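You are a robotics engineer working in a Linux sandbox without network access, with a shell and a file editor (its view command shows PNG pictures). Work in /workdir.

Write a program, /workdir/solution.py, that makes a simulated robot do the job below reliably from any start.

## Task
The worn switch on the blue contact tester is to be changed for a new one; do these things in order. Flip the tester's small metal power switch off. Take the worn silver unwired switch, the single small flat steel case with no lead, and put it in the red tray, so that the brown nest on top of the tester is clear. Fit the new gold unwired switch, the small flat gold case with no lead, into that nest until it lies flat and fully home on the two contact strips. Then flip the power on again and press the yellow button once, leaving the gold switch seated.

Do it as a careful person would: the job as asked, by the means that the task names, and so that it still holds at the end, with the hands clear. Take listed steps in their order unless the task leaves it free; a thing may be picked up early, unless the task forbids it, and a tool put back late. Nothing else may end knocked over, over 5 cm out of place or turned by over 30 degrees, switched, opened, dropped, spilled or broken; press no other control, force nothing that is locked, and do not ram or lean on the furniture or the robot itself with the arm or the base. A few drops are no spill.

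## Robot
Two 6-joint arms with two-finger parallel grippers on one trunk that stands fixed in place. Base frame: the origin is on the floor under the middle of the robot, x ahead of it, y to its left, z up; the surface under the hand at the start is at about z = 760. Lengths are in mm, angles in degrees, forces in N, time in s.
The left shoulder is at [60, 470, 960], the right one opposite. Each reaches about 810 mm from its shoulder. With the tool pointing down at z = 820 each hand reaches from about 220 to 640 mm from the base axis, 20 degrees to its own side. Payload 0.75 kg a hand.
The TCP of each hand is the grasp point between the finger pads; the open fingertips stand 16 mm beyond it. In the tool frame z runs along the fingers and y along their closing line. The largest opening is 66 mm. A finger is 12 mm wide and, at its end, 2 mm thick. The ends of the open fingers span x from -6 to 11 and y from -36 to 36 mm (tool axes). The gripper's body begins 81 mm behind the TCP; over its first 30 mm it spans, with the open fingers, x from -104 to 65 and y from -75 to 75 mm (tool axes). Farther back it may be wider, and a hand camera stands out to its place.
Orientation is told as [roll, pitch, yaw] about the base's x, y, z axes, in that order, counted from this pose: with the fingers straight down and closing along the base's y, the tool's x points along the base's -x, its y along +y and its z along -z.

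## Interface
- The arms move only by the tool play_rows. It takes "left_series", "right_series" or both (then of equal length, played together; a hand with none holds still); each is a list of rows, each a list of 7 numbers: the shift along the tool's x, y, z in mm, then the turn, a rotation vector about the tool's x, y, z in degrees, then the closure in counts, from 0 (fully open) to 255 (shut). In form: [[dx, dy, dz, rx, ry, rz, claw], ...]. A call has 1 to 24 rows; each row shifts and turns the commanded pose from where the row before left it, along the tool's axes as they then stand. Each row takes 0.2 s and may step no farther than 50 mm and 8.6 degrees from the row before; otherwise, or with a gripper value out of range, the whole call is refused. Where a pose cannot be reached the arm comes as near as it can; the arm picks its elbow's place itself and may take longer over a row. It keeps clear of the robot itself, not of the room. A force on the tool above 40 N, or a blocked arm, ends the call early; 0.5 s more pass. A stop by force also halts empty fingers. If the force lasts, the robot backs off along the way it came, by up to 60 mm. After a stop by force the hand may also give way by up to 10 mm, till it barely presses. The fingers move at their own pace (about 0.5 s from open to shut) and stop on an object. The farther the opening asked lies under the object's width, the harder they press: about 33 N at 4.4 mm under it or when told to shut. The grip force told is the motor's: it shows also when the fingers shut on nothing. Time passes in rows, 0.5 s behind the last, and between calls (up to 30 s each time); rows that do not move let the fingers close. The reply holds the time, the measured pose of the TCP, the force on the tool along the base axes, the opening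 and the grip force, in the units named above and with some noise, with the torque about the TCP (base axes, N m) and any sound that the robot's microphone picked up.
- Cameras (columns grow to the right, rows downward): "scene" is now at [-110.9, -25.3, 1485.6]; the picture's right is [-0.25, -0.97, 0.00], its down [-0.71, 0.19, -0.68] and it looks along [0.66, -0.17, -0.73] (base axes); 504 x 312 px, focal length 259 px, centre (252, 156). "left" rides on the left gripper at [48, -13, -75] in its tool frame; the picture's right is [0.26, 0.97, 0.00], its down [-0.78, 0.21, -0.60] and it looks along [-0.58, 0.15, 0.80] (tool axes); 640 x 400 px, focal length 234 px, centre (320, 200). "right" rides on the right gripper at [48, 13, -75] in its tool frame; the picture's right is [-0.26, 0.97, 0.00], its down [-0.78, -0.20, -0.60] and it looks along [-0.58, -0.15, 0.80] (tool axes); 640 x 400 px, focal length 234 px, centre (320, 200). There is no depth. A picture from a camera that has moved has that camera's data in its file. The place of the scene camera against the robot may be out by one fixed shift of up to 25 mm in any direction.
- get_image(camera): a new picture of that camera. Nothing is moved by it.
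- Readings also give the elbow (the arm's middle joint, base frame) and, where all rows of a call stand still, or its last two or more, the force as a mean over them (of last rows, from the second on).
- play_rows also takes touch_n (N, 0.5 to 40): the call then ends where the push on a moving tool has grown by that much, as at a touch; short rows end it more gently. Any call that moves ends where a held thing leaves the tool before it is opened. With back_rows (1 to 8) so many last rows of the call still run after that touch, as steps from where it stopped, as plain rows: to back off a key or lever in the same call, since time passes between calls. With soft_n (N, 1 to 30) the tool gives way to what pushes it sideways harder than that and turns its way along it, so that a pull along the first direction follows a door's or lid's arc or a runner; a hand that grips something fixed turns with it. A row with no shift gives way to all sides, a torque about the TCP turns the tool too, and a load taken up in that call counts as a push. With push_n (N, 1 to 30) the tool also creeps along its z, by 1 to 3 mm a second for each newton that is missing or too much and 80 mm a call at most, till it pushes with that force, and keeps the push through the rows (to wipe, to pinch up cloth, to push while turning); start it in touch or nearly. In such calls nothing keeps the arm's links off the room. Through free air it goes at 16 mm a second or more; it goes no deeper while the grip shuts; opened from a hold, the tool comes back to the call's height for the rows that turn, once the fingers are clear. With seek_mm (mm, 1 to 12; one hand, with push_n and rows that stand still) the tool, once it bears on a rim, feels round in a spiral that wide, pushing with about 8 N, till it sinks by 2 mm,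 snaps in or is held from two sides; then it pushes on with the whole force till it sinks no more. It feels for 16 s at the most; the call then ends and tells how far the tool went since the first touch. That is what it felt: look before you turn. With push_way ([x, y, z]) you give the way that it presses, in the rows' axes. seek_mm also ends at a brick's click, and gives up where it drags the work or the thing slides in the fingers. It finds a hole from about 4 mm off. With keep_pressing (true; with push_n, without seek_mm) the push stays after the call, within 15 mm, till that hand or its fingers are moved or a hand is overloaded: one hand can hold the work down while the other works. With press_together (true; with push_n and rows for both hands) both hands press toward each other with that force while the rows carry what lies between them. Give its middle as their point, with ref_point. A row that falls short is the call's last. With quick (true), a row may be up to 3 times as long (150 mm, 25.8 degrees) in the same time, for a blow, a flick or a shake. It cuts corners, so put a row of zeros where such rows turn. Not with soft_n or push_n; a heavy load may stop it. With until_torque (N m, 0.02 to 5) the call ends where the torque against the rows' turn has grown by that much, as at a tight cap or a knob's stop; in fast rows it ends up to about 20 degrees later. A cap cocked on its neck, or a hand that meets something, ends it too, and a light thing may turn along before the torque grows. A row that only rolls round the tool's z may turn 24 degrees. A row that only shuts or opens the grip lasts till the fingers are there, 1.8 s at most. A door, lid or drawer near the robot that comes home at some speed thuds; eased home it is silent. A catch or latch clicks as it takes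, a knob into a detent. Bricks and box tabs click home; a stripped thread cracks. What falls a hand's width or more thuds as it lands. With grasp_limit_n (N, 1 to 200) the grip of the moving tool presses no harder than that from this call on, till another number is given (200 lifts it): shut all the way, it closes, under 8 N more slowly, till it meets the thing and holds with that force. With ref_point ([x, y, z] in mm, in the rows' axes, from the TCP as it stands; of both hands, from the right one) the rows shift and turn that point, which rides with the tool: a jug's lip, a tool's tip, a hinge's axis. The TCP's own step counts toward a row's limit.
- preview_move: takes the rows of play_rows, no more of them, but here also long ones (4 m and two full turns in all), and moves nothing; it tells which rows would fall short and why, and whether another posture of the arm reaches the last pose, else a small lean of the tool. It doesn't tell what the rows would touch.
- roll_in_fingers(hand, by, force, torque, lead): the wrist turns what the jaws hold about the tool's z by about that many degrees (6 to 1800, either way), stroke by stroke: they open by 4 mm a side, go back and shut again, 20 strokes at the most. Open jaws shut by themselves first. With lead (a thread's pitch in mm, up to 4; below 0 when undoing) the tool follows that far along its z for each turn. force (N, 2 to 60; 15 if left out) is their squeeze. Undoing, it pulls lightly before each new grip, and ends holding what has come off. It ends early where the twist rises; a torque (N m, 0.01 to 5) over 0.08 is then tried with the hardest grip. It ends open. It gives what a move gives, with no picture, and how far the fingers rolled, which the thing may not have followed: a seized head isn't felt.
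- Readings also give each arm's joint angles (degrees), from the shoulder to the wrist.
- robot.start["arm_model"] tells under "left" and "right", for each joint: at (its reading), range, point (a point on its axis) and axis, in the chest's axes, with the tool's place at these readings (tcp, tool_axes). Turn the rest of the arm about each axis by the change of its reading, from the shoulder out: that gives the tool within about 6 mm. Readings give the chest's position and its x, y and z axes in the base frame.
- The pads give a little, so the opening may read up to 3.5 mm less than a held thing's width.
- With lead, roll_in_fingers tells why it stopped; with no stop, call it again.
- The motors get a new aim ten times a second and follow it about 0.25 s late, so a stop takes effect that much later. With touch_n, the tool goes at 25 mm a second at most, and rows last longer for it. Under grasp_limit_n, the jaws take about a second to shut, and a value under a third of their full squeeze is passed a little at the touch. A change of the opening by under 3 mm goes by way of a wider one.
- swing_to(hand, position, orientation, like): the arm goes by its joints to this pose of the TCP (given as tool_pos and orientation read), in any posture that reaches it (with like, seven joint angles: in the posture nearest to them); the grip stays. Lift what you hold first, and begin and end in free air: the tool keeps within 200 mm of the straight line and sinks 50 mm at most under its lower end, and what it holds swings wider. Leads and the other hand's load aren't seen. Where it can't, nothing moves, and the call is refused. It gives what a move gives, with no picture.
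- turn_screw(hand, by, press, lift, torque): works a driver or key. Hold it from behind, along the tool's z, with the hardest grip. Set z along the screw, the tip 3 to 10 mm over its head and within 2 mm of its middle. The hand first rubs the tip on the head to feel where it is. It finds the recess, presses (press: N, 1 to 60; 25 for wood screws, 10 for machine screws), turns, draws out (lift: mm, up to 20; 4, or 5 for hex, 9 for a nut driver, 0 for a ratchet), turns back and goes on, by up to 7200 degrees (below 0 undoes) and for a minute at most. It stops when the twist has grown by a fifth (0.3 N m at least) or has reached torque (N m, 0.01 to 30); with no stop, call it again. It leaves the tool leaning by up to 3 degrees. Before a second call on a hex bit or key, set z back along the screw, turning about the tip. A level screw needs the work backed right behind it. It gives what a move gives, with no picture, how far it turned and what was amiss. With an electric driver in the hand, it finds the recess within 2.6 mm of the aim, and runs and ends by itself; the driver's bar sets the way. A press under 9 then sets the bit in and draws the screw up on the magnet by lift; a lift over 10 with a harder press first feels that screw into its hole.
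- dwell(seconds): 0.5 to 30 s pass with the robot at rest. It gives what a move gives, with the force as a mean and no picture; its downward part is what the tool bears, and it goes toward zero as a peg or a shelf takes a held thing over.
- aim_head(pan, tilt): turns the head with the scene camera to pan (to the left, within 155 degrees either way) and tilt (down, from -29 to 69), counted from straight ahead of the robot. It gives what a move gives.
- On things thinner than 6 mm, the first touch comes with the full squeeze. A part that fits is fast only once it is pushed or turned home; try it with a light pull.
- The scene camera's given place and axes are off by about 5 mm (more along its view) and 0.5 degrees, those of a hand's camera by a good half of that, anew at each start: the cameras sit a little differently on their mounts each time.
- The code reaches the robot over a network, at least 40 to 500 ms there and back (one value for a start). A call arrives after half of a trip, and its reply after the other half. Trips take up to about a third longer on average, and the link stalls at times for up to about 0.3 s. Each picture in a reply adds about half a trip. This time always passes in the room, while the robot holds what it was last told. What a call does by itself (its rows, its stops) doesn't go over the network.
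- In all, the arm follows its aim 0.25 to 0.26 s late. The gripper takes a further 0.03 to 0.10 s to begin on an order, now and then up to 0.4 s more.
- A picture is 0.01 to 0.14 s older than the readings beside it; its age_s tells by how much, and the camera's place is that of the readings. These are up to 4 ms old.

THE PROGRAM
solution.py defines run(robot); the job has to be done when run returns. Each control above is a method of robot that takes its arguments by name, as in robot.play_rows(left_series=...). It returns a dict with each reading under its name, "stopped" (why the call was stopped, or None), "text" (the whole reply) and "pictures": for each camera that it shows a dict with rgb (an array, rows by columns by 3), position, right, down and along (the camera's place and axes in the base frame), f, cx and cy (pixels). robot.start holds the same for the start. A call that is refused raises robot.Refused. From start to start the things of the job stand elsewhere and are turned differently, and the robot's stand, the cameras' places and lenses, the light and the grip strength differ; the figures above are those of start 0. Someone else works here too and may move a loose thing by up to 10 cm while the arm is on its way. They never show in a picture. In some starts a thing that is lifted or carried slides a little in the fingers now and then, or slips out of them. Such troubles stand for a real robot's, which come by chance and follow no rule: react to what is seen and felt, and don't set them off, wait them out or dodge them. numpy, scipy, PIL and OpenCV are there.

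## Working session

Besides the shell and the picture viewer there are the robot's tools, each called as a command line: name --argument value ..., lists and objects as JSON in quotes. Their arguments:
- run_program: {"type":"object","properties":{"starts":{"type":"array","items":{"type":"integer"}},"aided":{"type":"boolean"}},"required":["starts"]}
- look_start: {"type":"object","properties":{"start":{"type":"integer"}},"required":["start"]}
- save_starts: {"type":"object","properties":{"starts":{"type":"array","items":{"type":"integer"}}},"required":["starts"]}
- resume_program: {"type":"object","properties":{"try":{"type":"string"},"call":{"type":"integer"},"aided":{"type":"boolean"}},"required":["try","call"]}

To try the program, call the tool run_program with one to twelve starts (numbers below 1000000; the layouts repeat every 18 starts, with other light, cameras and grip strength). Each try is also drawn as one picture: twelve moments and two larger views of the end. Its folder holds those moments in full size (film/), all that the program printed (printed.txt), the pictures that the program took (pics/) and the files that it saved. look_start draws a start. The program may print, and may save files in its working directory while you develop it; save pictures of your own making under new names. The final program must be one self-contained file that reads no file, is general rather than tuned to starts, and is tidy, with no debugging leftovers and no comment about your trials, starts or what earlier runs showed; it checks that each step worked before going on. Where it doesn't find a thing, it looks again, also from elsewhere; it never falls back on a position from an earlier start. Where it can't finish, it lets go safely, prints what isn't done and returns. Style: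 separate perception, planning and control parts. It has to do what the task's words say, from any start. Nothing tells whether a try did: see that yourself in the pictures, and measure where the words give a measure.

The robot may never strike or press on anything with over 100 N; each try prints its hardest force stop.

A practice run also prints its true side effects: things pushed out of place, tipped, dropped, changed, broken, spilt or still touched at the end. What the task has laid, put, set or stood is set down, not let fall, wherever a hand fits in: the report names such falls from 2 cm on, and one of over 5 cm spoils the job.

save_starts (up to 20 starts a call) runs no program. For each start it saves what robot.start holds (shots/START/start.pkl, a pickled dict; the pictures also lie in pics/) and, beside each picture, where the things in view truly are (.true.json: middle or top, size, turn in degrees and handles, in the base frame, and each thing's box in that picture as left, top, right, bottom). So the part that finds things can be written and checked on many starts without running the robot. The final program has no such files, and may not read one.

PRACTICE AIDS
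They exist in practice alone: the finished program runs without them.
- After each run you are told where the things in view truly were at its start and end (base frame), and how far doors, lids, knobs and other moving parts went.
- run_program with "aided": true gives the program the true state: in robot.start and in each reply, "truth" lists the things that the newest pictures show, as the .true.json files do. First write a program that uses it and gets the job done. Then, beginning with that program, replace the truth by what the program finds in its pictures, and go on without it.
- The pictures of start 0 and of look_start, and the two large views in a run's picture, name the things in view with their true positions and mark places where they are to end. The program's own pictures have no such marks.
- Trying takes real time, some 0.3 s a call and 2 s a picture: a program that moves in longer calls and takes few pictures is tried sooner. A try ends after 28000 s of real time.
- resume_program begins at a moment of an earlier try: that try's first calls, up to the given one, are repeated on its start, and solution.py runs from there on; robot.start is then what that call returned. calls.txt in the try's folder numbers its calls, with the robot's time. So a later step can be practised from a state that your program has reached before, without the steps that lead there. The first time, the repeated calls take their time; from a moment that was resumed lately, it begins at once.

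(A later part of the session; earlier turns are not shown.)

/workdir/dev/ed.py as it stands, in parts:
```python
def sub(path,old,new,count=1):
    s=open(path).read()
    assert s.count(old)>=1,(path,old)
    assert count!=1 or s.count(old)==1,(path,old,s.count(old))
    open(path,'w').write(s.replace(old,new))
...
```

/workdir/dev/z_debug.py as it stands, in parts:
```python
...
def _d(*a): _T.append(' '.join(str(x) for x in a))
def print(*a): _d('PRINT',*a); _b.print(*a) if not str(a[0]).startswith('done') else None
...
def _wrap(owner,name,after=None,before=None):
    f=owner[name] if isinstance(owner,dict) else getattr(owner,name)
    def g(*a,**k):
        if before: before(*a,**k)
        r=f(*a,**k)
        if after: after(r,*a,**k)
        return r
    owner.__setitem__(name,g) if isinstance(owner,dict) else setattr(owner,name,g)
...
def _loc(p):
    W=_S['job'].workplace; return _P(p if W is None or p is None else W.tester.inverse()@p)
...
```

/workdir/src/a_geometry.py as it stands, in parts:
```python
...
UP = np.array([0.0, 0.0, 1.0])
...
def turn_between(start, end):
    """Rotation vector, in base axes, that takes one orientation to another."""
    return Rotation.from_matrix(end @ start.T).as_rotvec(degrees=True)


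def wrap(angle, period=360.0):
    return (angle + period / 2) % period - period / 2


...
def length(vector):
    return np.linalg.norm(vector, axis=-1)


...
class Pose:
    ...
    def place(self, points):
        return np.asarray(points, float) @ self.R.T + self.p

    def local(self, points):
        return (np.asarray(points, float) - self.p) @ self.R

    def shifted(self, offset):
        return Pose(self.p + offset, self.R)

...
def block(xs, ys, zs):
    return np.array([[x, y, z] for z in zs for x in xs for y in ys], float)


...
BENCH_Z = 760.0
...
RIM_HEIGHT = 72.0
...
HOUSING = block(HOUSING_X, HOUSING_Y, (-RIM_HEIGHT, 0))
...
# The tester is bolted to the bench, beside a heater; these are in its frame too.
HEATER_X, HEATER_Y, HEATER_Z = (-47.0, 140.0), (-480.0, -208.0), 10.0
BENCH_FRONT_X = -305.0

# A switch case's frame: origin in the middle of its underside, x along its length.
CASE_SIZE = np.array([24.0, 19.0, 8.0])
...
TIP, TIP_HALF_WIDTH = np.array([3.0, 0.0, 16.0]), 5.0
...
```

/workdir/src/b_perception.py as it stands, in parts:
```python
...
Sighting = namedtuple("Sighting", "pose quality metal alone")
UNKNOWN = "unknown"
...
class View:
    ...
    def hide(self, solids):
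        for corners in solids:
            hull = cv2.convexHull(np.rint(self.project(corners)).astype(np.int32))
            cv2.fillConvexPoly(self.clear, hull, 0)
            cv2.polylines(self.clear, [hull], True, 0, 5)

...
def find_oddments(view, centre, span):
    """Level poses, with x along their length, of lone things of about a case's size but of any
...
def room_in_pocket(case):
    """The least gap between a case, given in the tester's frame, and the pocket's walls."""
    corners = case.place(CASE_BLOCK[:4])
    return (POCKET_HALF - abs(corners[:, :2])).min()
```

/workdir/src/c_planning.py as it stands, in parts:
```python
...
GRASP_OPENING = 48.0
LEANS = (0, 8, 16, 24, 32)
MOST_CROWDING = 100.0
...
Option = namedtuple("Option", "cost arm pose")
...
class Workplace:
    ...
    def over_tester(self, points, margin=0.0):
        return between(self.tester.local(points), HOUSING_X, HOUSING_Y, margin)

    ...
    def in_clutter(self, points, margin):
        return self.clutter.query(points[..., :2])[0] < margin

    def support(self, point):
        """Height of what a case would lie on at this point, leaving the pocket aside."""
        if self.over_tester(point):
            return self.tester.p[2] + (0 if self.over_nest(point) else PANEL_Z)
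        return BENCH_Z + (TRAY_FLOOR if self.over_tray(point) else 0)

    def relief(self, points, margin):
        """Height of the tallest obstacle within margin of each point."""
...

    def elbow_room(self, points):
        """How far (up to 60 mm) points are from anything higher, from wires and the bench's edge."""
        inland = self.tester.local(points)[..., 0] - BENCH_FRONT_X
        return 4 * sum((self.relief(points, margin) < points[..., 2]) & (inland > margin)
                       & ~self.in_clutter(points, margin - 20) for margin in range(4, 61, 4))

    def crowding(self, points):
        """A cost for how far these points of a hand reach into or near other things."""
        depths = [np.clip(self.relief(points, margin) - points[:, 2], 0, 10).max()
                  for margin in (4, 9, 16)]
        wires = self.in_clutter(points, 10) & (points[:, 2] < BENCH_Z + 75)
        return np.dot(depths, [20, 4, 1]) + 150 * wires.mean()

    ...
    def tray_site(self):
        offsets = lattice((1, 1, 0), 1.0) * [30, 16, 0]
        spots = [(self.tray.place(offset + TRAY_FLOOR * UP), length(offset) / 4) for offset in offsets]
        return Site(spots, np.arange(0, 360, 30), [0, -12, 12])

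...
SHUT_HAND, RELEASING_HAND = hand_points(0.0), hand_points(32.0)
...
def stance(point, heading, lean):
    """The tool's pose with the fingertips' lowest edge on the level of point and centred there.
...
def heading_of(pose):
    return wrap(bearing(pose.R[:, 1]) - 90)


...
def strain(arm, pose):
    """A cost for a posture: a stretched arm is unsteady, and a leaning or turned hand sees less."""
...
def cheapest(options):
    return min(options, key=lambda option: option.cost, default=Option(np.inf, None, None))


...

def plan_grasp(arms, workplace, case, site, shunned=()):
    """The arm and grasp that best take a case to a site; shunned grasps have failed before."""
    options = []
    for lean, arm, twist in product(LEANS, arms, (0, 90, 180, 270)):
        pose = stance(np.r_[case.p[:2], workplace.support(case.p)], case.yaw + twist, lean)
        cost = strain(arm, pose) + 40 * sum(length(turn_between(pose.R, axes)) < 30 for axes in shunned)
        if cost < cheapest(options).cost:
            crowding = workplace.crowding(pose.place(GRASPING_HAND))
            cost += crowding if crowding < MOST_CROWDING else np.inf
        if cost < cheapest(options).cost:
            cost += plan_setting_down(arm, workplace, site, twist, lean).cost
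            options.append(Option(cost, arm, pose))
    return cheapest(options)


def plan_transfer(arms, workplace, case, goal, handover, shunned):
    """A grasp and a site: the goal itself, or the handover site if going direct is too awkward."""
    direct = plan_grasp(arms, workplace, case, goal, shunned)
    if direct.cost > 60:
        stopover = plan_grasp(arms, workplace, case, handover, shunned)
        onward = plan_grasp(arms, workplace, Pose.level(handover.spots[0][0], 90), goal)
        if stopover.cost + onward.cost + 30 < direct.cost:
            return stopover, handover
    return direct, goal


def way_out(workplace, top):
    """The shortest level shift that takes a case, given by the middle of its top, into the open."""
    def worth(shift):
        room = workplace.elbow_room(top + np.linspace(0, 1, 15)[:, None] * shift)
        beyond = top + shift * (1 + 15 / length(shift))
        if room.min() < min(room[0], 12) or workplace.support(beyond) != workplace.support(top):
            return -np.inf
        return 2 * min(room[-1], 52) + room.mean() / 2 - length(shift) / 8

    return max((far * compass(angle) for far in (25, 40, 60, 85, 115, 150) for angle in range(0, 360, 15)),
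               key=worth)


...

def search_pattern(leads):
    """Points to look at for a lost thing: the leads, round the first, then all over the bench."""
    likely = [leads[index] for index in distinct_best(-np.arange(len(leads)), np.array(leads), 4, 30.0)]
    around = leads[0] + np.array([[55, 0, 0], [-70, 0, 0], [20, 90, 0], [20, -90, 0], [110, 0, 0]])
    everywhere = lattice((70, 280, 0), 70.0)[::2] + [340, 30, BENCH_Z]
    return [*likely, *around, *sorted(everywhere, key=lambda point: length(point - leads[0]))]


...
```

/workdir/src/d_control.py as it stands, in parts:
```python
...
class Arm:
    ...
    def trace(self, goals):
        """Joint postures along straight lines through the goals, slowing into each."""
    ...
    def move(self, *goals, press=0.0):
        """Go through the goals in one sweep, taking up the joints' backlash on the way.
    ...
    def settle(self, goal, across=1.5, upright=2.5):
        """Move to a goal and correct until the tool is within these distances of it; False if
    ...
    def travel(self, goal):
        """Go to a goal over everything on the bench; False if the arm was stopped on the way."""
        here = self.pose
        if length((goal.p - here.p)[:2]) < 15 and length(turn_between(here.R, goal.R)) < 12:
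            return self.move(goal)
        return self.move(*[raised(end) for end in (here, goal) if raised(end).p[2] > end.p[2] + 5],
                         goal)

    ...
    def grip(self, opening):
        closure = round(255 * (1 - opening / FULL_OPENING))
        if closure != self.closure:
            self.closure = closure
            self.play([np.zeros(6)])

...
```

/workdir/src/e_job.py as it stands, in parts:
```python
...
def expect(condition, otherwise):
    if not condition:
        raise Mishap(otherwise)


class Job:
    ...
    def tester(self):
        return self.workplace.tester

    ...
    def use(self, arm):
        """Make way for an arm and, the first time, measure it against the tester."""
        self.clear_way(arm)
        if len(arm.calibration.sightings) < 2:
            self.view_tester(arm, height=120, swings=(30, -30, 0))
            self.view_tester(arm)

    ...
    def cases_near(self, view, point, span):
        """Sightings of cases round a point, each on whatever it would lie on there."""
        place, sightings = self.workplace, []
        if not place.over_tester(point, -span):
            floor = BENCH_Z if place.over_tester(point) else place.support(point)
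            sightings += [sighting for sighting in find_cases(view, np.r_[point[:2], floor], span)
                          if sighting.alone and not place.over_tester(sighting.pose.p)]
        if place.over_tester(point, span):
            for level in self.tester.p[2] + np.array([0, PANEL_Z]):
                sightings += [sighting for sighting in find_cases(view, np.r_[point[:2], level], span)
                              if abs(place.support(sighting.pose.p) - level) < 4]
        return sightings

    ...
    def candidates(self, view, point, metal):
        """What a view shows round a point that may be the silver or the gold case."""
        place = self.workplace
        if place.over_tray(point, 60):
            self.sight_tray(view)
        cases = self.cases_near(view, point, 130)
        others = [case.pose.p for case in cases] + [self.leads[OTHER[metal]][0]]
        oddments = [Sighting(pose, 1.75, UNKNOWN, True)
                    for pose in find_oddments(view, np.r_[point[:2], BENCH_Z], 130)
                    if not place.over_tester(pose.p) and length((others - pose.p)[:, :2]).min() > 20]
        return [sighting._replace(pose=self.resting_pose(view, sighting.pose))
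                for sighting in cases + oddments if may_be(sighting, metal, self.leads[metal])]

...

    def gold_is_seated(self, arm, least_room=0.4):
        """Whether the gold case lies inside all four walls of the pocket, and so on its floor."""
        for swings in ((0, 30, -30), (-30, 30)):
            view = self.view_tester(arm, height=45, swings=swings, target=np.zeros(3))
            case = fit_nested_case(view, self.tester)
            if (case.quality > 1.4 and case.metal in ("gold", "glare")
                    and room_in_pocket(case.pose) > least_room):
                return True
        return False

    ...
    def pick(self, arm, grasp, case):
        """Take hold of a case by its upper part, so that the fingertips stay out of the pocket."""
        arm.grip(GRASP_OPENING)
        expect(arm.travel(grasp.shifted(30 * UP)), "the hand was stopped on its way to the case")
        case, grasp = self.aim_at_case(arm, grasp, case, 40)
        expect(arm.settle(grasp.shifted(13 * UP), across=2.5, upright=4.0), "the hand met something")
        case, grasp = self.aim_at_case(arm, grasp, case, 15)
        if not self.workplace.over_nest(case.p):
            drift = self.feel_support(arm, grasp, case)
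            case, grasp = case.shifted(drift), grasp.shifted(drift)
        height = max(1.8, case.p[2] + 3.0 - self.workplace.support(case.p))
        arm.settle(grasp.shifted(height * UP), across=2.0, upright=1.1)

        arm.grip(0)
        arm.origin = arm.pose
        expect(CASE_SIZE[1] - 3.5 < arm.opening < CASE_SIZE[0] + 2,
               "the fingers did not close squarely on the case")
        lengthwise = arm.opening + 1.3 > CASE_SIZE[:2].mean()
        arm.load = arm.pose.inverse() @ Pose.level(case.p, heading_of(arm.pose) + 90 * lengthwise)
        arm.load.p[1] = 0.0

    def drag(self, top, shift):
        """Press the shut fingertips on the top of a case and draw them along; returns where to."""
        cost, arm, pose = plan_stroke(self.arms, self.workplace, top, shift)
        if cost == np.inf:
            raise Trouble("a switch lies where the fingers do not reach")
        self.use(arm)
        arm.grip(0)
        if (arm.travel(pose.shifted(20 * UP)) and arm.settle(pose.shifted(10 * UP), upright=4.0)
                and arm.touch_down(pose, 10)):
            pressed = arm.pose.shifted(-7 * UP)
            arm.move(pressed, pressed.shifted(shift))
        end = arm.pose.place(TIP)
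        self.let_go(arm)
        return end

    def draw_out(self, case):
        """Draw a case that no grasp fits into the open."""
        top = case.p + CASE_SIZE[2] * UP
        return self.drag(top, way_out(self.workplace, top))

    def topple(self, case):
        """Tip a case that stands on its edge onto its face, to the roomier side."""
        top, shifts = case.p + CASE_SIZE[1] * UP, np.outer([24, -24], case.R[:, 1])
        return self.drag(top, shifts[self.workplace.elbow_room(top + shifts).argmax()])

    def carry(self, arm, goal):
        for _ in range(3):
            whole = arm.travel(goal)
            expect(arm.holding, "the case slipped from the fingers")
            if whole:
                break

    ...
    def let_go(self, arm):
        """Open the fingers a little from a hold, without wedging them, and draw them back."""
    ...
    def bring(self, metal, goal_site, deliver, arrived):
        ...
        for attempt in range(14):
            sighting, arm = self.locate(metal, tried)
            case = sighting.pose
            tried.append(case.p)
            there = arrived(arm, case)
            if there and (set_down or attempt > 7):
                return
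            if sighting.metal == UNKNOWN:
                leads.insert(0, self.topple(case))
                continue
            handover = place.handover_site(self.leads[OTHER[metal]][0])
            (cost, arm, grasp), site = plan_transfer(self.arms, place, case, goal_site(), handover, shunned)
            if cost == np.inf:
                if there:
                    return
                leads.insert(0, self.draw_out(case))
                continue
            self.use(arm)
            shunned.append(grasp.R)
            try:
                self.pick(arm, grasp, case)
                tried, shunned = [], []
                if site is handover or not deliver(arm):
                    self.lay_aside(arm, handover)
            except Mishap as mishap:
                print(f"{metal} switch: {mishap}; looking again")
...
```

```bash
cd /workdir; cat dev/z_debug.py; cat dev/build.sh; cat dev/z_exp2.py; cat dev/z_exp3.py; cat dev/z_drop.py; cat dev/ed.py; cat dev/tr.sh
```

```text
# ---- dev only ----
import pickle as _pk, functools as _ft, builtins as _b
np.set_printoptions(suppress=True,linewidth=200,precision=1)
_LOG=[]; _T=[]; _S={}
def _d(*a): _T.append(' '.join(str(x) for x in a))
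def print(*a): _d('PRINT',*a); _b.print(*a) if not str(a[0]).startswith('done') else None
def _P(p): return 'None' if p is None else f'{p.p} y{p.yaw:.1f} t{p.tilt:.1f}'
def _tip(a):
    W=_S['job'].workplace
    p=a.pose.place(TIP); return f"{a.side[0]} tip{p if W is None else W.tester.local(p)} h{heading_of(a.pose):.0f} l{a.pose.tilt:.0f} w{a.opening}"
def _wrap(owner,name,after=None,before=None):
    f=owner[name] if isinstance(owner,dict) else getattr(owner,name)
    def g(*a,**k):
        if before: before(*a,**k)
        r=f(*a,**k)
        if after: after(r,*a,**k)
        return r
    owner.__setitem__(name,g) if isinstance(owner,dict) else setattr(owner,name,g)
def _look(v,a):
    _S['n']+=1
    _LOG.append(dict(view=v,n=_S['n'],side=a.side,arm=a,tool_cam=v.pose.inverse()@a.pose,opening=a.opening,truth=_S.get('truth')))
    _d(f' look#{len(_LOG)-1}',_tip(a))
def _take(r,a,reply):
    if reply.get('stopped') or any('out of reach' in k for k in reply): _d('  STOP',reply.get('stopped'),[k for k in reply if 'reach' in k],reply[a.side+'_force'])
    snd=[(k,reply[k]) for k in reply if 'sound' in k or 'heard' in k]
    if snd: _d('  SOUND',snd)
    _S['clock']=reply['clock']; _S['F']=reply[a.side+'_force']
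def _loc(p):
    W=_S['job'].workplace; return _P(p if W is None or p is None else W.tester.inverse()@p)
def _true():
    T=_S.get('truth') or []; n=[t for t in T if t['name']=='tester nest']; c=[t for t in T if t['name']=='unwired switch']
    if not(n and c): return ''
    d=min(([*(np.array(t['centre'])-n[0]['top']-[0,0,6]),t['tilt']] for t in c),key=lambda d:np.abs(d[:2]).sum()); return f'TRUE{np.array(d)}'
_G=globals()
_wrap(Arm,'look',_look); _wrap(Arm,'take_in',_take)
_wrap(Arm,'calibrate',lambda r,a,p:_d('  fingers',a.side,a.fingertips,'mount err',(a.reading.inverse()@camera_pose(p)).p-a.mount.p))
_wrap(Arm,'correct',None,lambda a,e:_d('  correct',e.place(a.pose.p)-a.pose.p,turn_between(np.eye(3),e.R),f'doubt {a.calibration.doubt(a.joints):.0f}'))
_wrap(Arm,'correct_height',None,lambda a,e:_d(f'  correct z {e:.1f}'))
_LAG=[]
_cmd=Arm.command
def _command(a,aims,pressing=False):
    j0,a0=a.joints.copy(),a.aim.copy(); r=_cmd(a,aims,pressing)
    _LAG.append(dict(side=a.side,j0=j0,a0=a0,aims=np.array(aims),j1=a.joints.copy(),lev=a.leverage(a.joints),pressing=pressing,ok=r,holding=a.holding)); return r
Arm.command=_command
_wrap(Arm,'move',lambda r,a,*g,**k:_d(f'   move t{_S["clock"]}',_tip(a),'miss',a.pose.p-g[-1].p,k or '',_S['F'] if k else ''))
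_wrap(Arm,'nudge',lambda r,a,g:_d(f'   move nudge t{_S["clock"]}',_tip(a),'miss',a.pose.p-g.p))
_wrap(Arm,'touch_down',lambda r,a,g,d:_d('  touch',r))
_wrap(Arm,'grip',lambda r,a,o:_d('  grip',round(o),_tip(a)))
_wrap(_G,'track_tester',lambda r,v,e,d:_d('  TRACK FAIL',d) if r is None else None)
_wrap(_G,'find_tray',lambda r,*a:_d('  tray',_loc(r)))
_wrap(_G,'find_cases',lambda r,v,c,s:r and _d('  cases',round(c[2]),*[f'| {_loc(x.pose)} q{x.quality:.2f} {x.metal} {"" if x.alone else "crowded"}' for x in sorted(r,key=lambda x:-x.quality)[:2]]))
_wrap(_G,'find_cases',None,lambda v,c,s:_LOG[-1].setdefault('calls',[]).append((c,s)))
_wrap(_G,'fit_held_case',lambda r,v,t,g:_d('  held',g.p,'->',r.p,turn_between(g.R,r.R),'KEPT' if r is g else '',_loc(t@r),_true()))
_wrap(_G,'fit_nested_case',lambda r,v,t:_d('  seated',_P(r.pose),f'q {r.quality:.2f} room {room_in_pocket(r.pose):.1f} {r.metal}',_true()))
_wrap(_G,'read_display',lambda r,*a:_d('  ink',None if r is None else f'{np.nanpercentile(r,90):.2f} seen {np.isfinite(r).mean():.2f}'))
_wrap(_G,'same_text',lambda r,a,b:_d('  corr',np.corrcoef(a[np.isfinite(a+b)],b[np.isfinite(a+b)])[0,1]))
_wrap(_G,'plan_transfer',lambda r,*a:_d('PLAN',f'{r[0].cost:.0f}',r[0].arm and (r[0].arm.side,round(heading_of(r[0].pose)),round(r[0].pose.tilt)),'direct' if r[1] is a[3] else 'handover'))
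_wrap(_G,'plan_stroke',lambda r,a,W,p,s:_d('PLANSTROKE',f'{r.cost:.0f}',r.arm and (r.arm.side,round(heading_of(r.pose)),round(r.pose.tilt)),W.tester.local(p),'shift',s,'room',W.elbow_room(np.array([p,p+s])+0.5*UP)))
_wrap(Job,'locate',lambda r,*a:_d('FOUND',_loc(r[0].pose),f'q{r[0].quality:.2f}',r[0].metal))
for _n in('locate','lay_in_tray','lay_aside','flip_lever','press_button','pick','seat','let_go','gold_is_seated','unburden','drag','topple'):
    _wrap(Job,_n,None,lambda *a,_n=_n,**k:_d(_n.upper(),*[x for x in a if isinstance(x,str)]))
_wrap(Job,'__init__',None,lambda j,r:_S.update(job=j,n=0))
_run=run
class _Rob:
    def __init__(s,r): s._r=r
    def __getattr__(s,n): return getattr(s._r,n)
    def get_image(s,**k):
        r=s._r.get_image(**k); _S['truth']=[t for t in r.get('truth',[]) if t['name'] in('unwired switch','tester nest','parts tray')]; return r
def run(robot):
    _S['truth0']=robot.start.get('truth')
    try: _run(_Rob(robot))
    finally:
        open('trace.txt','w').write('\n'.join(_T)+'\n')
        W=_S['job'].workplace
        out=[dict(rgb=e['view'].rgb.astype(np.uint8),pose=(e['view'].pose.p,e['view'].pose.R),f=e['view'].focal,c=e['view'].centre,tool_cam=(e['tool_cam'].p,e['tool_cam'].R),opening=e['opening'],side=e['side'],truth=e['truth'],calls=e.get('calls',[])) for e in _LOG]
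        _pk.dump(_LAG,open('lag.pkl','wb')); _pk.dump(out,open('log.pkl','wb')); _pk.dump(W and (W.tester.p,W.tester.R),open('tester.pkl','wb'))
#!/bin/bash
# usage: build.sh [files to append]
cd /workdir
cat src/[a-z]*.py "$@" > solution.py
python3 -m py_compile solution.py && wc -l solution.py


# ---- experiment: put the silver case in tight spots, or on its edge, and recover ----
import random as _rnd
def _truths():
    T=_S.get('truth') or []; n=_S['nest']
    return ' '.join(f"{np.array(t['centre'])-n-[0,0,6]} y{t['yaw']:.0f} t{t['tilt']}" for t in T if t['name']=='unwired switch')
_wrap(Job,'look_down',lambda r,*a:r and _d('  true',_truths()))
def _run(robot):
    _S['nest']=np.array(next(t['top'] for t in robot.start['truth'] if t['name']=='tester nest'))
    rng=np.random.default_rng(int(abs(robot.start['left_force'][0]*1000+robot.start['left_tool_pos'][0]*77)))
    job = Job(robot); job.survey(); W=job.workplace
    globals()['print']=lambda *a:_d('PRINT',*a)
    def attempt(name,f):
        _d('TASK',name); n=len(_LOG); t=len(_T)
        try: f(); ok='ok'
        except Trouble as e: ok=f'TROUBLE {e}'
        c=lambda k:sum(l.startswith(k) for l in _T[t:])
        line=f"{name}: {ok} looks {n}-{len(_LOG)} drag {c('DRAG')} topple {c('TOPPLE')} mishap {c('PRINT')} stop {sum('force on' in l for l in _T[t:])}"
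        _d('RESULT',line); _b.print(line)
        return ok=='ok'
    for k in range(4):
        while True:
            p=W.tester.place([rng.uniform(-240,-50),rng.uniform(-330,30),0]); p[2]=W.support(p)+8
            if 12<=W.elbow_room(p[None])[0]<=24 and length(p-job.leads['gold'][0])>50 and W.over_tray(p)==(k==3) and plan_touch(job.arms,p,[0]).cost<60: break
        done=[]
        def dump(arm):
            pose=plan_touch([arm],np.r_[p[:2],BENCH_Z+50],rng.uniform(-60,60,3)).pose
            if pose is None: return False
            job.carry(arm,pose); arm.settle(pose); _d('DROP',_tip(arm)); done.append(1); return True
        site=Site([(p+40*UP,0)],range(-90,91,30),[0,-12,12])
        class Done(Exception): pass
        lg=job.let_go
        def lg2(arm):
            lg(arm)
            if done: raise Done
        job.let_go=lg2
        try: job.bring('silver',lambda:site,dump,lambda a,c:False)
        except Done: pass
        job.let_go=lg
        first=[1]
        def arrived(arm,case):
            return job.silver_is_in_tray(arm,case) and (not first or plan_grasp(job.arms,W,case,W.tray_site()).cost==np.inf)
        def deliver(arm):
            first.clear(); return job.lay_in_tray(arm)
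        if not attempt('recover',lambda:job.bring('silver',W.tray_site,deliver,arrived)): break
    job.withdraw()


# ---- experiment: put the silver case in tight spots, or on its edge, and recover ----
import random as _rnd
def _truths():
    T=_S.get('truth') or []; n=_S['nest']
    return ' '.join(f"{np.array(t['centre'])-n-[0,0,6]} y{t['yaw']:.0f} t{t['tilt']}" for t in T if t['name']=='unwired switch')
_wrap(Job,'look_down',lambda r,*a:r and _d('  true',_truths()))
def _run(robot):
    _S['nest']=np.array(next(t['top'] for t in robot.start['truth'] if t['name']=='tester nest'))
    rng=np.random.default_rng(int(abs(robot.start['left_force'][0]*1000+robot.start['left_tool_pos'][0]*77)))
    job = Job(robot); job.survey(); W=job.workplace
    globals()['print']=lambda *a:_d('PRINT',*a)
    def attempt(name,f):
        _d('TASK',name); n=len(_LOG); t=len(_T)
        try: f(); ok='ok'
        except Trouble as e: ok=f'TROUBLE {e}'
        c=lambda k:sum(l.startswith(k) for l in _T[t:])
        line=f"{name}: {ok} looks {n}-{len(_LOG)} drag {c('DRAG')} topple {c('TOPPLE')} mishap {c('PRINT')} stop {sum('force on' in l for l in _T[t:])}"
        _d('RESULT',line); _b.print(line)
        return ok=='ok'
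    # drop the gold case on open bench until it stands on an edge, then recover
    def state():
        t=[t for t in _S['truth'] if t['name']=='unwired switch' and t['centre'][2]<800]
        return t[0]['tilt'] if t else 0
    site=W.handover_site(W.tester.p); n=0
    for k in range(22):
        def dump(arm):
            pose=plan_touch([arm],site.spots[0][0]+rng.uniform(25,40)*UP,[heading_of(arm.pose)]).pose
            if pose is None: return False
            pose=Pose(pose.p,pose.R)
            for lean in (50,40,30):
                q=stance(pose.place(TIP),heading_of(pose),lean)
                if strain(arm,q)<np.inf: pose=q; break
            job.carry(arm,pose); done.append(1); return True
        done=[]
        t=len(_T)
        try: job.bring('gold',lambda:Site(site.spots,range(0,360,45),[0,12,-12]),dump,lambda a,c:bool(done) and not 20<state()<160)
        except Trouble as e: _b.print('TROUBLE',e); break
        n+=sum(l.startswith('TOPPLE') for l in _T[t:])
        if n>2: break
    _b.print('drops',k+1,'topples',n)
    job.withdraw()


# ---- experiment: let go in mid-carry, over and over, and recover ----
import random as _rnd
_DROP=dict(armed=False)
_carry=Job.carry; _play=Arm.play
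def _carry2(s,arm,goal):
    _DROP['in']=length((goal.p-arm.pose.p)[:2])>60
    try: _carry(s,arm,goal)
    finally: _DROP['in']=False
def _play2(a,rows):
    if _DROP['armed'] and _DROP.get('in') and a.holding and len(rows)>6:
        _DROP['armed']=False; k=_rnd.randint(2,len(rows)-2)
        if k>20: _play(a,rows[:k-20]); rows=rows[k-20:]; k=20
        series=[[*map(float,r),255 if i<k-1 else 140] for i,r in enumerate(rows[:k+1])]
        a.take_in(a.robot.play_rows(**{a.side+'_series':series})); a.aim=a.joints
        _d('DROP',_tip(a)); _play(a,[np.zeros(6)]); return False
    return _play(a,rows)
Job.carry=_carry2; Arm.play=_play2
def _truths():
    T=_S.get('truth') or []; n=_S['nest']
    return ' '.join(f"{np.array(t['centre'])-n-[0,0,6]} y{t['yaw']:.0f} t{t['tilt']}" for t in T if t['name']=='unwired switch')
_wrap(Job,'look_down',lambda r,*a:r and _d('  true',_truths()))
def _run(robot):
    _S['nest']=np.array(next(t['top'] for t in robot.start['truth'] if t['name']=='tester nest'))
    _rnd.seed(int(abs(robot.start['left_force'][0]*1000+robot.start['left_tool_pos'][0]*77)))
    job = Job(robot); job.survey(); W=job.workplace
    def attempt(name,f,drop):
        _DROP['armed']=drop; _d('TASK',name); n=len(_LOG); t=len(_T)
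        try: f(); ok='ok'
        except Trouble as e: ok=f'TROUBLE {e}'
        line=f"{name}: {ok} looks {n}-{len(_LOG)} drags {sum(l.startswith('DRAG') for l in _T[t:])} topples {sum(l.startswith('TOPPLE') for l in _T[t:])} stops {sum('force on' in l for l in _T[t:])}"
        _d('RESULT',line); _b.print(line) if drop else None
        return ok=='ok'
    globals()['print']=lambda *a:_d('PRINT',*a)
    to_nest=lambda: job.bring("silver",W.nest_site,job.seat,lambda arm,case: W.over_nest(case.p))
    for k in range(3):
        if not attempt('silver',job.discard_silver,True): break
        if k<2 and not attempt('back',to_nest,False): break
    if not W.over_nest(job.leads['silver'][0]):
        site=W.handover_site(job.leads['silver'][0])
        def aside(arm): job.lay_aside(arm,site); return True
        for k in range(2):
            if not attempt('gold',job.fit_gold,True): break
            if k<1 and not attempt('aside',lambda: job.bring("gold",lambda:site,aside,lambda arm,case: not W.over_tester(case.p)),False): break
    job.withdraw()
def sub(path,old,new,count=1):
    s=open(path).read()
    assert s.count(old)>=1,(path,old)
    assert count!=1 or s.count(old)==1,(path,old,s.count(old))
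    open(path,'w').write(s.replace(old,new))
A,B,C,D,J=['/workdir/src/'+n+'.py' for n in('a_geometry','b_perception','c_planning','d_control','e_job')]
#!/bin/bash
# tr.sh RUN from-pattern n [keep moves]
if [ -z "$4" ]; then F='^ move|^USE|^ grip 66|^ fingers'; else F='^USE|^ grip 66|^ fingers'; fi
sed -E 's/ +/ /g; s/\[ /[/g' /workdir/runs/$1/trace.txt | grep -v -E "$F" | sed -n "/$2/,\$p" | head -$3 | cut -c1-${W:-125}
```

```bash
cd /workdir; cat > dev/t43.py <<'E'
import glob,re,numpy as np
rows=[]
for f in sorted(glob.glob('runs/0[12]*_start*/trace.txt')):
    if f<'runs/016': continue
    L=open(f).read().split('\n'); inpick=False; last=None
    for i,l in enumerate(L):
        if l.startswith('PICK'): inpick=True
        m=re.search(r'tip\[\s*(\S+)\s+(\S+)\s+(\S+?)\s*\] h(\S+) l(\S+) w(\S+)',l)
        if not m: continue
        v=np.array([float(x) for x in m.groups()])
        if l.startswith('  grip 0') and inpick:
            rows.append((f[5:-10],*(v[:3]-last[:3]),v[2],v[4],v[5],'nudge' in L[i-1])); inpick=False
        last=v
a=np.array([r[1:] for r in rows],float)
print(len(a),'rise pct',np.percentile(a[:,2],[0,5,25,50,75,95,100]).round(1))
for r in rows:
    if abs(r[3])>1.2 or not 15.5<r[6]<26: print(r[0],np.round(r[1:7],1),r[7])
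E
python3 dev/t43.py
```

```text
141 rise pct [-2.2 -1.3 -0.2  0.4  1.   2.4  4. ]
017_start1 [ -1.4   1.1  -2.2 -68.5  32.   23. ] True
017_start1 [ 0.  -0.9  1.3  5.8 32.  23. ] True
018_start10 [  0.2  -1.2   1.2 -67.6   8.   22.9] True
019_start11 [  0.7   2.3   4.  -63.2  16.   23.1] True
019_start15 [  0.7  -0.5   1.8 -65.3  24.   22.9] True
019_start16 [-0.4  0.3 -1.3  4.3 24.  22.8] False
019_start16 [  0.1  -1.    1.3 -67.2  16.   17.8] True
020_start16 [  0.5  -0.5   1.2 -67.3  15.   22.8] True
020_start20 [ -0.5  -1.    1.6 -66.1  15.   17.8] True
022_start0 [  0.7   1.    1.3 -61.1  33.   17.7] True
022_start0 [  0.4  -1.7   1.6 -66.8  16.   22.9] True
022_start0 [ -0.3  -1.6  -1.5 -70.    8.   17.7] True
022_start0 [  0.5  -0.3   1.3 -66.7  16.   22.9] True
022_start0 [-0.4  0.4 -1.3  1.9 16.  22.9] True
022_start16 [ 0.9  0.   2.   7.1 23.  22.8] True
022_start16 [ 0.1 -1.4  3.9  0.3 32.   0. ] True
022_start16 [ 0.   0.8 -0.7 -3.5 32.   0. ] True
022_start16 [-0.1  1.4 -1.4 -4.8 32.   0. ] True
022_start16 [ 0.1  0.6 -0.5 -4.2 23.   0. ] True
022_start16 [-0.9 -0.7  0.1 -3.6 32.   0. ] True
022_start16 [ 0.2 -0.4  1.1 -3.8 24.   0. ] True
022_start16 [ 0.   0.1  0.4 -3.1 32.   0. ] True
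022_start16 [-0.3 -1.2  3.3 -1.9 23.   0. ] True
022_start16 [ 0.3 -0.7  1.4 -1.1 32.   0. ] True
022_start16 [ 0.6 -0.6  1.8 -2.8 24.   0. ] True
022_start16 [-0.3 -0.6  0.3 -3.6 32.   0. ] True
022_start16 [-0.7  0.8 -1.3 -4.4 24.   0. ] True
022_start16 [  0.8  -0.3   1.3 -66.3  15.   22.8] True
022_start22 [-0.1  0.  -1.3  0.4  1.  22.8] True
022_start22 [  0.4  -1.2   1.5 -64.1   1.   22.8] True
022_start6 [ 0.8 -0.4  2.9 -1.4 32.  22.7] True
022_start6 [  0.7   1.2   2.2 -66.3   8.   17.9] True
022_start6 [ 0.9 -1.3  2.7  5.8 24.  22.7] True
022_start6 [ 1.7  0.2  1.2  6.2 16.  17.8] True
022_start6 [  0.    0.7   1.2 -68.2   8.   22.9] True
022_start6 [  1.2  -0.4   1.6 -66.1  24.   22.7] True
023_start17 [ 0.6  0.7  0.8 42.9  0.   0. ] False
023_start17 [ 2.5 -0.2 -0.2 38.8  1.   0. ] False
023_start17 [  0.3   1.5   1.4 -63.5  25.   23. ] True
023_start22 [  0.2  -0.6   1.5 -66.1  15.   22.8] True
023_start22 [ -0.8   1.2  -1.8 -67.1   7.   22.8] True
024_start0 [  0.5   1.2   3.1 -64.5   8.    0. ] True
024_start0 [  0.8   1.    2.4 -67.1   0.   17.7] True
024_start0 [  0.3  -1.2   2.5 -65.7   8.   22.9] True
024_start16 [ 0.4 -1.2  1.6  5.8 16.  22.8] True
024_start16 [  0.   -0.1  -1.3 -68.5  23.   17.8] True
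```

```bash
cd /workdir; cat > /tmp/e1.py <<'E'
exec(open('dev/ed.py').read())
import re
# geometry
sub(A,'''HEATER_X, HEATER_Y, HEATER_Z = (-47.0, 140.0), (-480.0, -208.0), 10.0
''','''HEATER_X, HEATER_Y, HEATER_Z = (-47.0, 140.0), (-480.0, -208.0), 10.0
HEATER = block(HEATER_X, HEATER_Y, (-RIM_HEIGHT, HEATER_Z))
''')
# planning
sub(C,'''        return self.clutter.query(points[..., :2])[0] < margin
''','''        return np.less(self.clutter.query(points[..., :2])[0], margin)
''')
s=open(C).read()
a=s.index('    def elbow_room(self, points):'); b=s.index('    def crowding(self, points):')
s=s[:a]+'''    def open_floor(self, point, margin=0.0):
        """Whether a point lies over the bench or the tray's floor, this far from all walls."""
        return (self.relief(point, margin) <= BENCH_Z
                and self.tester.local(point)[0] > BENCH_FRONT_X + margin)

'''+s[b:]
a=s.index('def way_out('); b=s.index('def search_pattern(')
s=s[:a]+'''def plan_toppling(arms, workplace, case):
    """Where the shut fingertips best begin a stroke across a case that stands on its edge; the
    stroke ends as far beyond the case."""
    options = []
    for arm, way, heading, lean in product(arms, (-22, 22), range(-90, 91, 15), LEANS):
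        ends = [stance(case.place([0, side * way, 9]), heading, lean) for side in (-1, 1)]
        cost = max(strain(arm, pose) for pose in ends)
        if cost < cheapest(options).cost:
            crowding = max(workplace.crowding(pose.place(SHUT_HAND)) for pose in ends)
            if crowding < MOST_CROWDING:
                options.append(Option(cost + crowding, arm, ends[0]))
    return cheapest(options)


'''+s[b:]
open(C,'w').write(s)
sub(C,'''def plan_grasp(arms, workplace, case, site, shunned=()):
    """The arm and grasp that best take a case to a site; shunned grasps have failed before."""
    options = []
    for lean, arm, twist in product(LEANS, arms, (0, 90, 180, 270)):
        pose = stance(np.r_[case.p[:2], workplace.support(case.p)], case.yaw + twist, lean)
        cost = strain(arm, pose) + 40 * sum(length(turn_between(pose.R, axes)) < 30 for axes in shunned)
''','''def plan_grasp(arms, workplace, case, site, shunned=(), skews=(0,)):
    """The arm and grasp that best take a case to a site.

    Shunned grasps have failed before; skews are the angles at which the pads may meet the case.
    """
    options = []
    for skew, lean, arm, twist in product(skews, LEANS, arms, (0, 90, 180, 270)):
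        pose = stance(np.r_[case.p[:2], workplace.support(case.p)], case.yaw + twist + skew, lean)
        failures = sum(length(turn_between(pose.R, axes)) < 30 for axes in shunned)
        cost = strain(arm, pose) + 40 * failures + 8 * abs(skew)
''')
sub(C,'''        stopover = plan_grasp(arms, workplace, case, handover, shunned)
''','''        stopover = plan_grasp(arms, workplace, case, handover, shunned, (0, -15, 15, -30, 30, 45))
''')
# job
sub(J,'''                          if sighting.alone and not place.over_tester(sighting.pose.p)]
''','''                          if sighting.alone and place.open_floor(sighting.pose.p, -8)]
''')
sub(J,'''        oddments = [Sighting(pose, 1.75, UNKNOWN, True)
                    for pose in find_oddments(view, np.r_[point[:2], BENCH_Z], 130)
                    if not place.over_tester(pose.p) and length((others - pose.p)[:, :2]).min() > 20]
''','''        view.hide([self.tester.place(HOUSING), self.tester.place(HEATER)])
        oddments = [Sighting(pose, 1.75, UNKNOWN, True)
                    for pose in find_oddments(view, np.r_[point[:2], BENCH_Z], 130)
                    if place.open_floor(pose.p, 12) and length((others - pose.p)[:, :2]).min() > 20]
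''')
sub(J,'def gold_is_seated(self, arm, least_room=0.4):','def gold_is_seated(self, arm):')
sub(J,'''            if (case.quality > 1.4 and case.metal in ("gold", "glare")
                    and room_in_pocket(case.pose) > least_room):
''','''            if case.quality > 1.4 and case.metal in ("gold", "glare") and room_in_pocket(case.pose) > 0.4:
''')
sub(J,'''        height = max(1.8, case.p[2] + 3.0 - self.workplace.support(case.p))
        arm.settle(grasp.shifted(height * UP), across=2.0, upright=1.1)

        arm.grip(0)
        arm.origin = arm.pose
        expect(CASE_SIZE[1] - 3.5 < arm.opening < CASE_SIZE[0] + 2,
               "the fingers did not close squarely on the case")
''','''        grasp = grasp.shifted(max(1.8, case.p[2] + 3.0 - self.workplace.support(case.p)) * UP)
        for _ in range(3):
            arm.grip(GRASP_OPENING)
            arm.settle(grasp, across=2.0, upright=1.1)
            arm.grip(0)
            if arm.pose.p[2] < grasp.p[2] + 2:
                break

        arm.origin = arm.pose
        widest = CASE_SIZE[0] + 2 if abs(wrap(heading_of(grasp) - case.yaw, 90)) < 8 else length(CASE_SIZE)
        expect(CASE_SIZE[1] - 3.5 < arm.opening < widest, "the fingers did not close squarely on the case")
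''')
s=open(J).read()
a=s.index('    def drag(self, top, shift):'); b=s.index('    def carry(self, arm, goal):')
s=s[:a]+'''    def topple(self, case):
        """Tip a case that stands on its edge onto its face, if there is room for that."""
        cost, arm, start = plan_toppling(self.arms, self.workplace, case)
        if cost < np.inf:
            self.use(arm)
            arm.grip(0)
            if arm.travel(start.shifted(20 * UP)) and arm.settle(start, across=3.0, upright=3.0):
                arm.move(start.shifted((case.p - start.place(TIP)) * [2, 2, 0]))
            self.let_go(arm)

'''+s[b:]
open(J,'w').write(s)
sub(J,'''                leads.insert(0, self.topple(case))
                continue
''','''                self.topple(case)
                continue
''')
sub(J,'''                leads.insert(0, self.draw_out(case))
                continue
''','''                continue
''')
E
python3 /tmp/e1.py
sed -i "/plan_stroke/d; s/'drag',//" dev/z_debug.py
cat >> dev/z_debug.py <<'E'
_wrap(_G,'plan_toppling',lambda r,a,W,c:_d('PLANTOPPLE',f'{r.cost:.0f}',r.arm and (r.arm.side,round(heading_of(r.pose)),round(r.pose.tilt),W.tester.local(r.pose.place(TIP))),_loc(c)))
E
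grep -n "elbow_room\|way_out\|draw_out" -r src dev/z_*.py; sed -n '/def bring/,/def unburden/p' src/e_job.py
```

```text
dev/z_exp2.py:25:            if 12<=W.elbow_room(p[None])[0]<=24 and length(p-job.leads['gold'][0])>50 and W.over_tray(p)==(k==3) and plan_touch(job.arms,p,[0]).cost<60: break
    def bring(self, metal, goal_site, deliver, arrived):
        """Take a case to its goal, from hand to hand by way of the bench if need be, and go on
        until it is seen there.  One that merely fell there is set down anew, if a hand fits in."""
        place, leads = self.workplace, self.leads[metal]
        tried, shunned, set_down = [], [], True
        for attempt in range(14):
            sighting, arm = self.locate(metal, tried)
            case = sighting.pose
            tried.append(case.p)
            there = arrived(arm, case)
            if there and (set_down or attempt > 7):
                return
            if sighting.metal == UNKNOWN:
                self.topple(case)
                continue
            handover = place.handover_site(self.leads[OTHER[metal]][0])
            (cost, arm, grasp), site = plan_transfer(self.arms, place, case, goal_site(), handover, shunned)
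            if cost == np.inf:
                if there:
                    return
                continue
            self.use(arm)
            shunned.append(grasp.R)
            try:
                self.pick(arm, grasp, case)
                tried, shunned = [], []
                if site is handover or not deliver(arm):
                    self.lay_aside(arm, handover)
            except Mishap as mishap:
                print(f"{metal} switch: {mishap}; looking again")
                self.unburden(arm)
            if not tried:
                leads[:], set_down = [arm.pose.place(TIP)], arm.holding
            self.let_go(arm)
        raise Trouble(f"the {metal} switch could not be put in its place")

    def unburden(self, arm):
```

```bash
cd /workdir; cat > /tmp/e2.py <<'E'
exec(open('dev/ed.py').read())
sub(J,'place.open_floor(sighting.pose.p, -8)','place.open_floor(sighting.pose.p, -4)')
sub(J,'''            if cost == np.inf:
                if there:
                    return
                continue
''','''            if there and (cost == np.inf or site is handover):
                return
            if cost == np.inf:
                continue
''')
sub('dev/z_exp2.py','if 12<=W.elbow_room(p[None])[0]<=24 and','if W.open_floor(p,14) and not W.open_floor(p,26) and not W.in_clutter(p,30) and W.tester.local(p)[0]>-260 and')
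sub('dev/z_exp2.py','''drag {c('DRAG')} ''','''''')
sub('dev/z_exp2.py','''plan_grasp(job.arms,W,case,W.tray_site()).cost==np.inf)''','''False)''')
sub('dev/z_debug.py',"round(r[0].pose.tilt)),'direct'","round(r[0].pose.tilt),'skew',round(wrap(heading_of(r[0].pose)-a[2].yaw,90))),'direct'")
E
python3 /tmp/e2.py; dev/build.sh dev/z_debug.py dev/z_exp3.py
```

```text
1859 solution.py
```

run_program --starts '[0,16]' --aided true

```text
start 0: the program ran to its end; ended at 662 s after 399 calls; force stops 0; side effects: unwired switch was let fall 2 cm into its place; picture: runs/025_start0/film.png
truly, at the start (base frame, mm): tester power switch middle [501.0, -43.0, 839.0], turned to 18.0 degrees (shut -18.0, open 18.0); unwired switch middle [500.0, 65.0, 836.0], turned -90.0 degrees; red parts tray top [320.0, -170.0, 763.0], turned -90.0 degrees; unwired switch middle [340.0, 50.0, 764.0], turned -90.0 degrees; tester nest top [500.0, 82.0, 830.0], turned -90.0 degrees; test button middle [497.0, 10.0, 827.0], slid to -0.0 (shut 0.0, open 4.0); parts tray middle [320.0, -170.0, 780.0], turned -90.0 degrees; wired switch middle [314.0, 399.0, 843.0], turned -47.0 degrees; heat dial middle [514.0, -281.0, 845.0], turned to 0.0 degrees (shut 0.0, open 180.0); switch bunch middle [473.0, 380.0, 789.0], turned -90.0 degrees; switch bunch middle [536.0, 332.0, 805.0], turned -90.0 degrees; white sleeve bunch middle [475.0, 408.0, 822.0], turned -87.0 degrees; wired switch middle [327.0, 450.0, 805.0], turned -159.0 degrees; steel case middle [267.0, 431.0, 764.0], turned -110.0 degrees; wired switch middle [346.0, 494.0, 858.0], turned -72.0 degrees; switch bunch middle [463.0, 459.0, 821.0], turned -90.0 degrees
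truly, at the end (base frame, mm): tester power switch middle [501.0, -43.0, 839.0], turned to 18.0 degrees (shut -18.0, open 18.0); unwired switch middle [500.0, 65.0, 836.0], turned -90.0 degrees; red parts tray top [320.0, -170.0, 763.0], turned -90.0 degrees; unwired switch middle [379.0, 15.0, 764.0], turned -83.0 degrees; tester nest top [500.0, 82.0, 830.0], turned -90.0 degrees; test button middle [497.0, 10.0, 827.0], slid to -0.0 (shut 0.0, open 4.0); wired switch middle [314.0, 399.0, 843.0], turned -47.0 degrees; wired switch middle [346.0, 494.0, 858.0], turned -72.0 degrees; wired switch middle [328.0, 546.0, 870.0], turned -100.0 degrees; wired switch middle [331.0, 538.0, 862.0], turned -76.0 degrees; wired switch middle [327.0, 450.0, 805.0], turned -159.0 degrees; wired switch middle [401.0, 516.0, 858.0], turned -91.0 degrees; wired switch middle [386.0, 548.0, 857.0], turned -75.0 degrees; white sleeve bunch middle [475.0, 408.0, 822.0], turned -87.0 degrees; switch bunch middle [463.0, 459.0, 821.0], turned -90.0 degrees; steel case middle [267.0, 431.0, 764.0], turned -110.0 degrees
truly, parts that move: tester power switch turns from -18 (shut) to 18 (open) degrees: 18 at the start, 18 to 18 on the way, 18 at the end; test button slides from 0 (shut) to 4 (open) mm: -0 at the start, -0 to -0 on the way, -0 at the end; heat dial turns from 0 (shut) to 180 (open) degrees: 0 at the start, 0 to 0 on the way, 0 at the end; cooling fan switch turns from -18 (shut) to 18 (open) degrees: -18 at the start, -18 to -18 on the way, -18 at the end
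drops 16 topples 3

start 16: the program ran to its end; ended at 828 s after 457 calls; force stops 0; side effects: unwired switch was let fall 4 cm into its place; picture: runs/025_start16/film.png
truly, at the start (base frame, mm): tester power switch middle [501.0, -43.0, 839.0], turned to 18.0 degrees (shut -18.0, open 18.0); unwired switch middle [505.0, 97.0, 836.0], turned 62.0 degrees; red parts tray top [356.0, -97.0, 763.0], turned 64.0 degrees; unwired switch middle [280.0, 42.0, 764.0], turned -171.0 degrees; tester nest top [500.0, 82.0, 830.0], turned -90.0 degrees; test button middle [497.0, 10.0, 827.0], slid to -0.0 (shut 0.0, open 4.0); parts tray middle [356.0, -97.0, 780.0], turned 64.0 degrees; heat dial middle [514.0, -281.0, 845.0], turned to 0.0 degrees (shut 0.0, open 180.0); wired switch middle [314.0, 399.0, 843.0], turned -47.0 degrees; switch bunch middle [473.0, 380.0, 789.0], turned -90.0 degrees; switch bunch middle [536.0, 332.0, 805.0], turned -90.0 degrees; white sleeve bunch middle [475.0, 408.0, 822.0], turned -87.0 degrees
truly, at the end (base frame, mm): unwired switch middle [505.0, 97.0, 836.0], turned 62.0 degrees; red parts tray top [356.0, -97.0, 763.0], turned 64.0 degrees; unwired switch middle [368.0, 94.0, 764.0], turned -164.0 degrees; tester nest top [500.0, 82.0, 830.0], turned -90.0 degrees; test button middle [497.0, 10.0, 827.0], slid to -0.0 (shut 0.0, open 4.0); wired switch middle [314.0, 399.0, 843.0], turned -47.0 degrees; wired switch middle [346.0, 494.0, 858.0], turned -72.0 degrees; wired switch middle [328.0, 546.0, 870.0], turned -100.0 degrees; wired switch middle [401.0, 516.0, 858.0], turned -91.0 degrees; white sleeve bunch middle [475.0, 408.0, 822.0], turned -87.0 degrees; wired switch middle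 [386.0, 548.0, 857.0], turned -75.0 degrees; switch bunch middle [464.0, 459.0, 821.0], turned -90.0 degrees; wired switch middle [310.0, 513.0, 789.0], turned -81.0 degrees; cooling fan switch middle [510.0, -336.0, 852.0], turned to -18.0 degrees (shut -18.0, open 18.0); switch bunch middle [473.0, 380.0, 789.0], turned -90.0 degrees; heat dial middle [514.0, -281.0, 845.0], turned to 0.0 degrees (shut 0.0, open 180.0)
truly, parts that move: tester power switch turns from -18 (shut) to 18 (open) degrees: 18 at the start, 18 to 18 on the way, 18 at the end; test button slides from 0 (shut) to 4 (open) mm: -0 at the start, -0 to -0 on the way, -0 at the end; heat dial turns from 0 (shut) to 180 (open) degrees: 0 at the start, 0 to 0 on the way, 0 at the end; cooling fan switch turns from -18 (shut) to 18 (open) degrees: -18 at the start, -18 to -18 on the way, -18 at the end
drops 22 topples 0
```

```bash
cd /workdir; sed -E 's/ +/ /g; s/\[ /[/g' runs/025_start0/trace.txt | grep -n -A14 -B3 '^TOPPLE' | grep -v -E 'grip 66|fingers' | cut -c1-150 | head -70
```

```text
100- cases 832 | [-168.1 122. 0. ] y-146.9 t0.0 q1.63 silver crowded
101- cases 823 | [-163.6 128.3 -9.2] y-146.1 t0.0 q1.52 silver crowded
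102-FOUND [-134.7 -72.8 -72. ] y77.6 t0.0 q1.75 unknown
103:TOPPLE
104-PLANTOPPLE 4 ('left', -30, 8, array([-156.1, -68. , -62.3])) [-134.7 -72.8 -72. ] y77.6 t0.0
105- grip 0 l tip[-176.1 40.1 44.8] h-45 l0 w0.0
106- move t113.2 l tip[-155.8 -67.3 -41.2] h-30 l8 w0.0 miss [0.3 0.8 1.1] 
107- move t114.6 l tip[-156.6 -67.8 -62.9] h-30 l8 w0.0 miss [-0.4 0.2 -0.6] 
108- move t116.2 l tip[-114.2 -78.8 -62.7] h-30 l8 w0.0 miss [-0.9 -1.3 -0.4] 
109-LET_GO
110- move t118.8 l tip[-125.5 -72.7 41.5] h-30 l8 w0.0 miss [-0.3 -0.8 -1.5] 
111-LOCATE gold
112- move t121.3 l tip[-198.8 -83.3 44.5] h-0 l0 w0.0 miss [0.9 0.8 1.5] 
114- look#14 l tip[-199.4 -83.1 44.6] h0 l0 w66.0
115- true [0. -17. 0.] y-90 t0 [-119. -74. -72.] y-91 t180
116- cases 760 | [-119.3 -73.2 -72. ] y89.8 t0.0 q2.12 gold 
117-FOUND [-119.3 -73.2 -72. ] y89.8 t0.0 q2.12 gold
--
527- cases 832 | [-168.9 122. 0. ] y-146.7 t0.0 q1.56 silver crowded
528- cases 823 | [-151.8 113.7 -9.2] y161.6 t0.0 q1.45 silver 
529-FOUND [-135.6 -68.5 -72. ] y90.6 t0.0 q1.75 unknown
530:TOPPLE
531-PLANTOPPLE 4 ('left', -30, 8, array([-157.6, -68.8, -62.3])) [-135.6 -68.5 -72. ] y90.6 t0.0
532- grip 0 l tip[-175.8 38.9 44.6] h-45 l1 w0.0
533- move t521.1 l tip[-156.7 -69.7 -41.8] h-30 l8 w0.0 miss [0.9 -0.8 0.5] 
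534- move t522.6 l tip[-157.2 -69.5 -62. ] h-30 l8 w0.0 miss [0.4 -0.7 0.3] 
535- move t524.2 l tip[-114.3 -69. -63.2] h-30 l8 w0.0 miss [-0.6 -0.6 -0.9] 
536-LET_GO
537- move t526.8 l tip[-125.8 -61.5 42.9] h-30 l7 w0.0 miss [-0.5 0.2 -0.1] 
538-LOCATE gold
539- move t529.3 l tip[-198.8 -87. 46.7] h-0 l1 w0.0 miss [0.9 -2.3 3.7] 
541- look#62 l tip[-199. -87. 46.3] h-0 l1 w66.0
542- true [0. -17. 0.] y-90 t0 [-119. -68. -72.] y-83 t0
543- cases 760 | [-119.6 -67.4 -72. ] y96.9 t0.0 q2.16 gold 
544-FOUND [-119.6 -67.4 -72. ] y96.9 t0.0 q2.16 gold
--
660- true [0. -17. 0.] y-90 t0 [-137. -69. -67.] y-83 t90
661- cases 832 | [-168.8 124.3 0. ] y-148.1 t0.0 q1.53 silver crowded
662-FOUND [-135.2 -67.4 -72. ] y89.5 t0.0 q1.75 unknown
663:TOPPLE
664-PLANTOPPLE 4 ('left', -30, 8, array([-157.2, -67.2, -62.3])) [-135.2 -67.4 -72. ] y89.5 t0.0
665- grip 0 l tip[-176.4 40.6 44.8] h-45 l1 w0.0
666- move t646.4 l tip[-156.6 -66.6 -41.5] h-30 l8 w0.0 miss [0.5 0.6 0.8] 
667- move t647.9 l tip[-157. -65.3 -63.7] h-30 l8 w0.0 miss [0.2 1.9 -1.4] 
668- move t649.4 l tip[-114.1 -66.7 -63.6] h-30 l8 w0.0 miss [-0.8 0.9 -1.3] 
669-LET_GO
670- move t652.0 l tip[-124.6 -59.8 42.6] h-30 l8 w0.0 miss [0.2 0.2 -0.4] 
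671-LOCATE gold
672- move t654.5 l tip[-199.9 -84.5 43.9] h-0 l0 w0.0 miss [-0.4 -0.6 0.9] 
674- look#78 l tip[-199.7 -84.6 43.7] h-0 l0 w66.0
675- true [0. -17. 0.] y-90 t0 [-121. -67. -72.] y-83 t0
676- cases 760 | [-120.3 -66.1 -72. ] y97.2 t0.0 q2.17 gold 
677-FOUND [-120.3 -66.1 -72. ] y97.2 t0.0 q2.17 gold
```

```bash
cd /workdir; dev/build.sh dev/z_debug.py dev/z_exp2.py
```

```text
1863 solution.py
```

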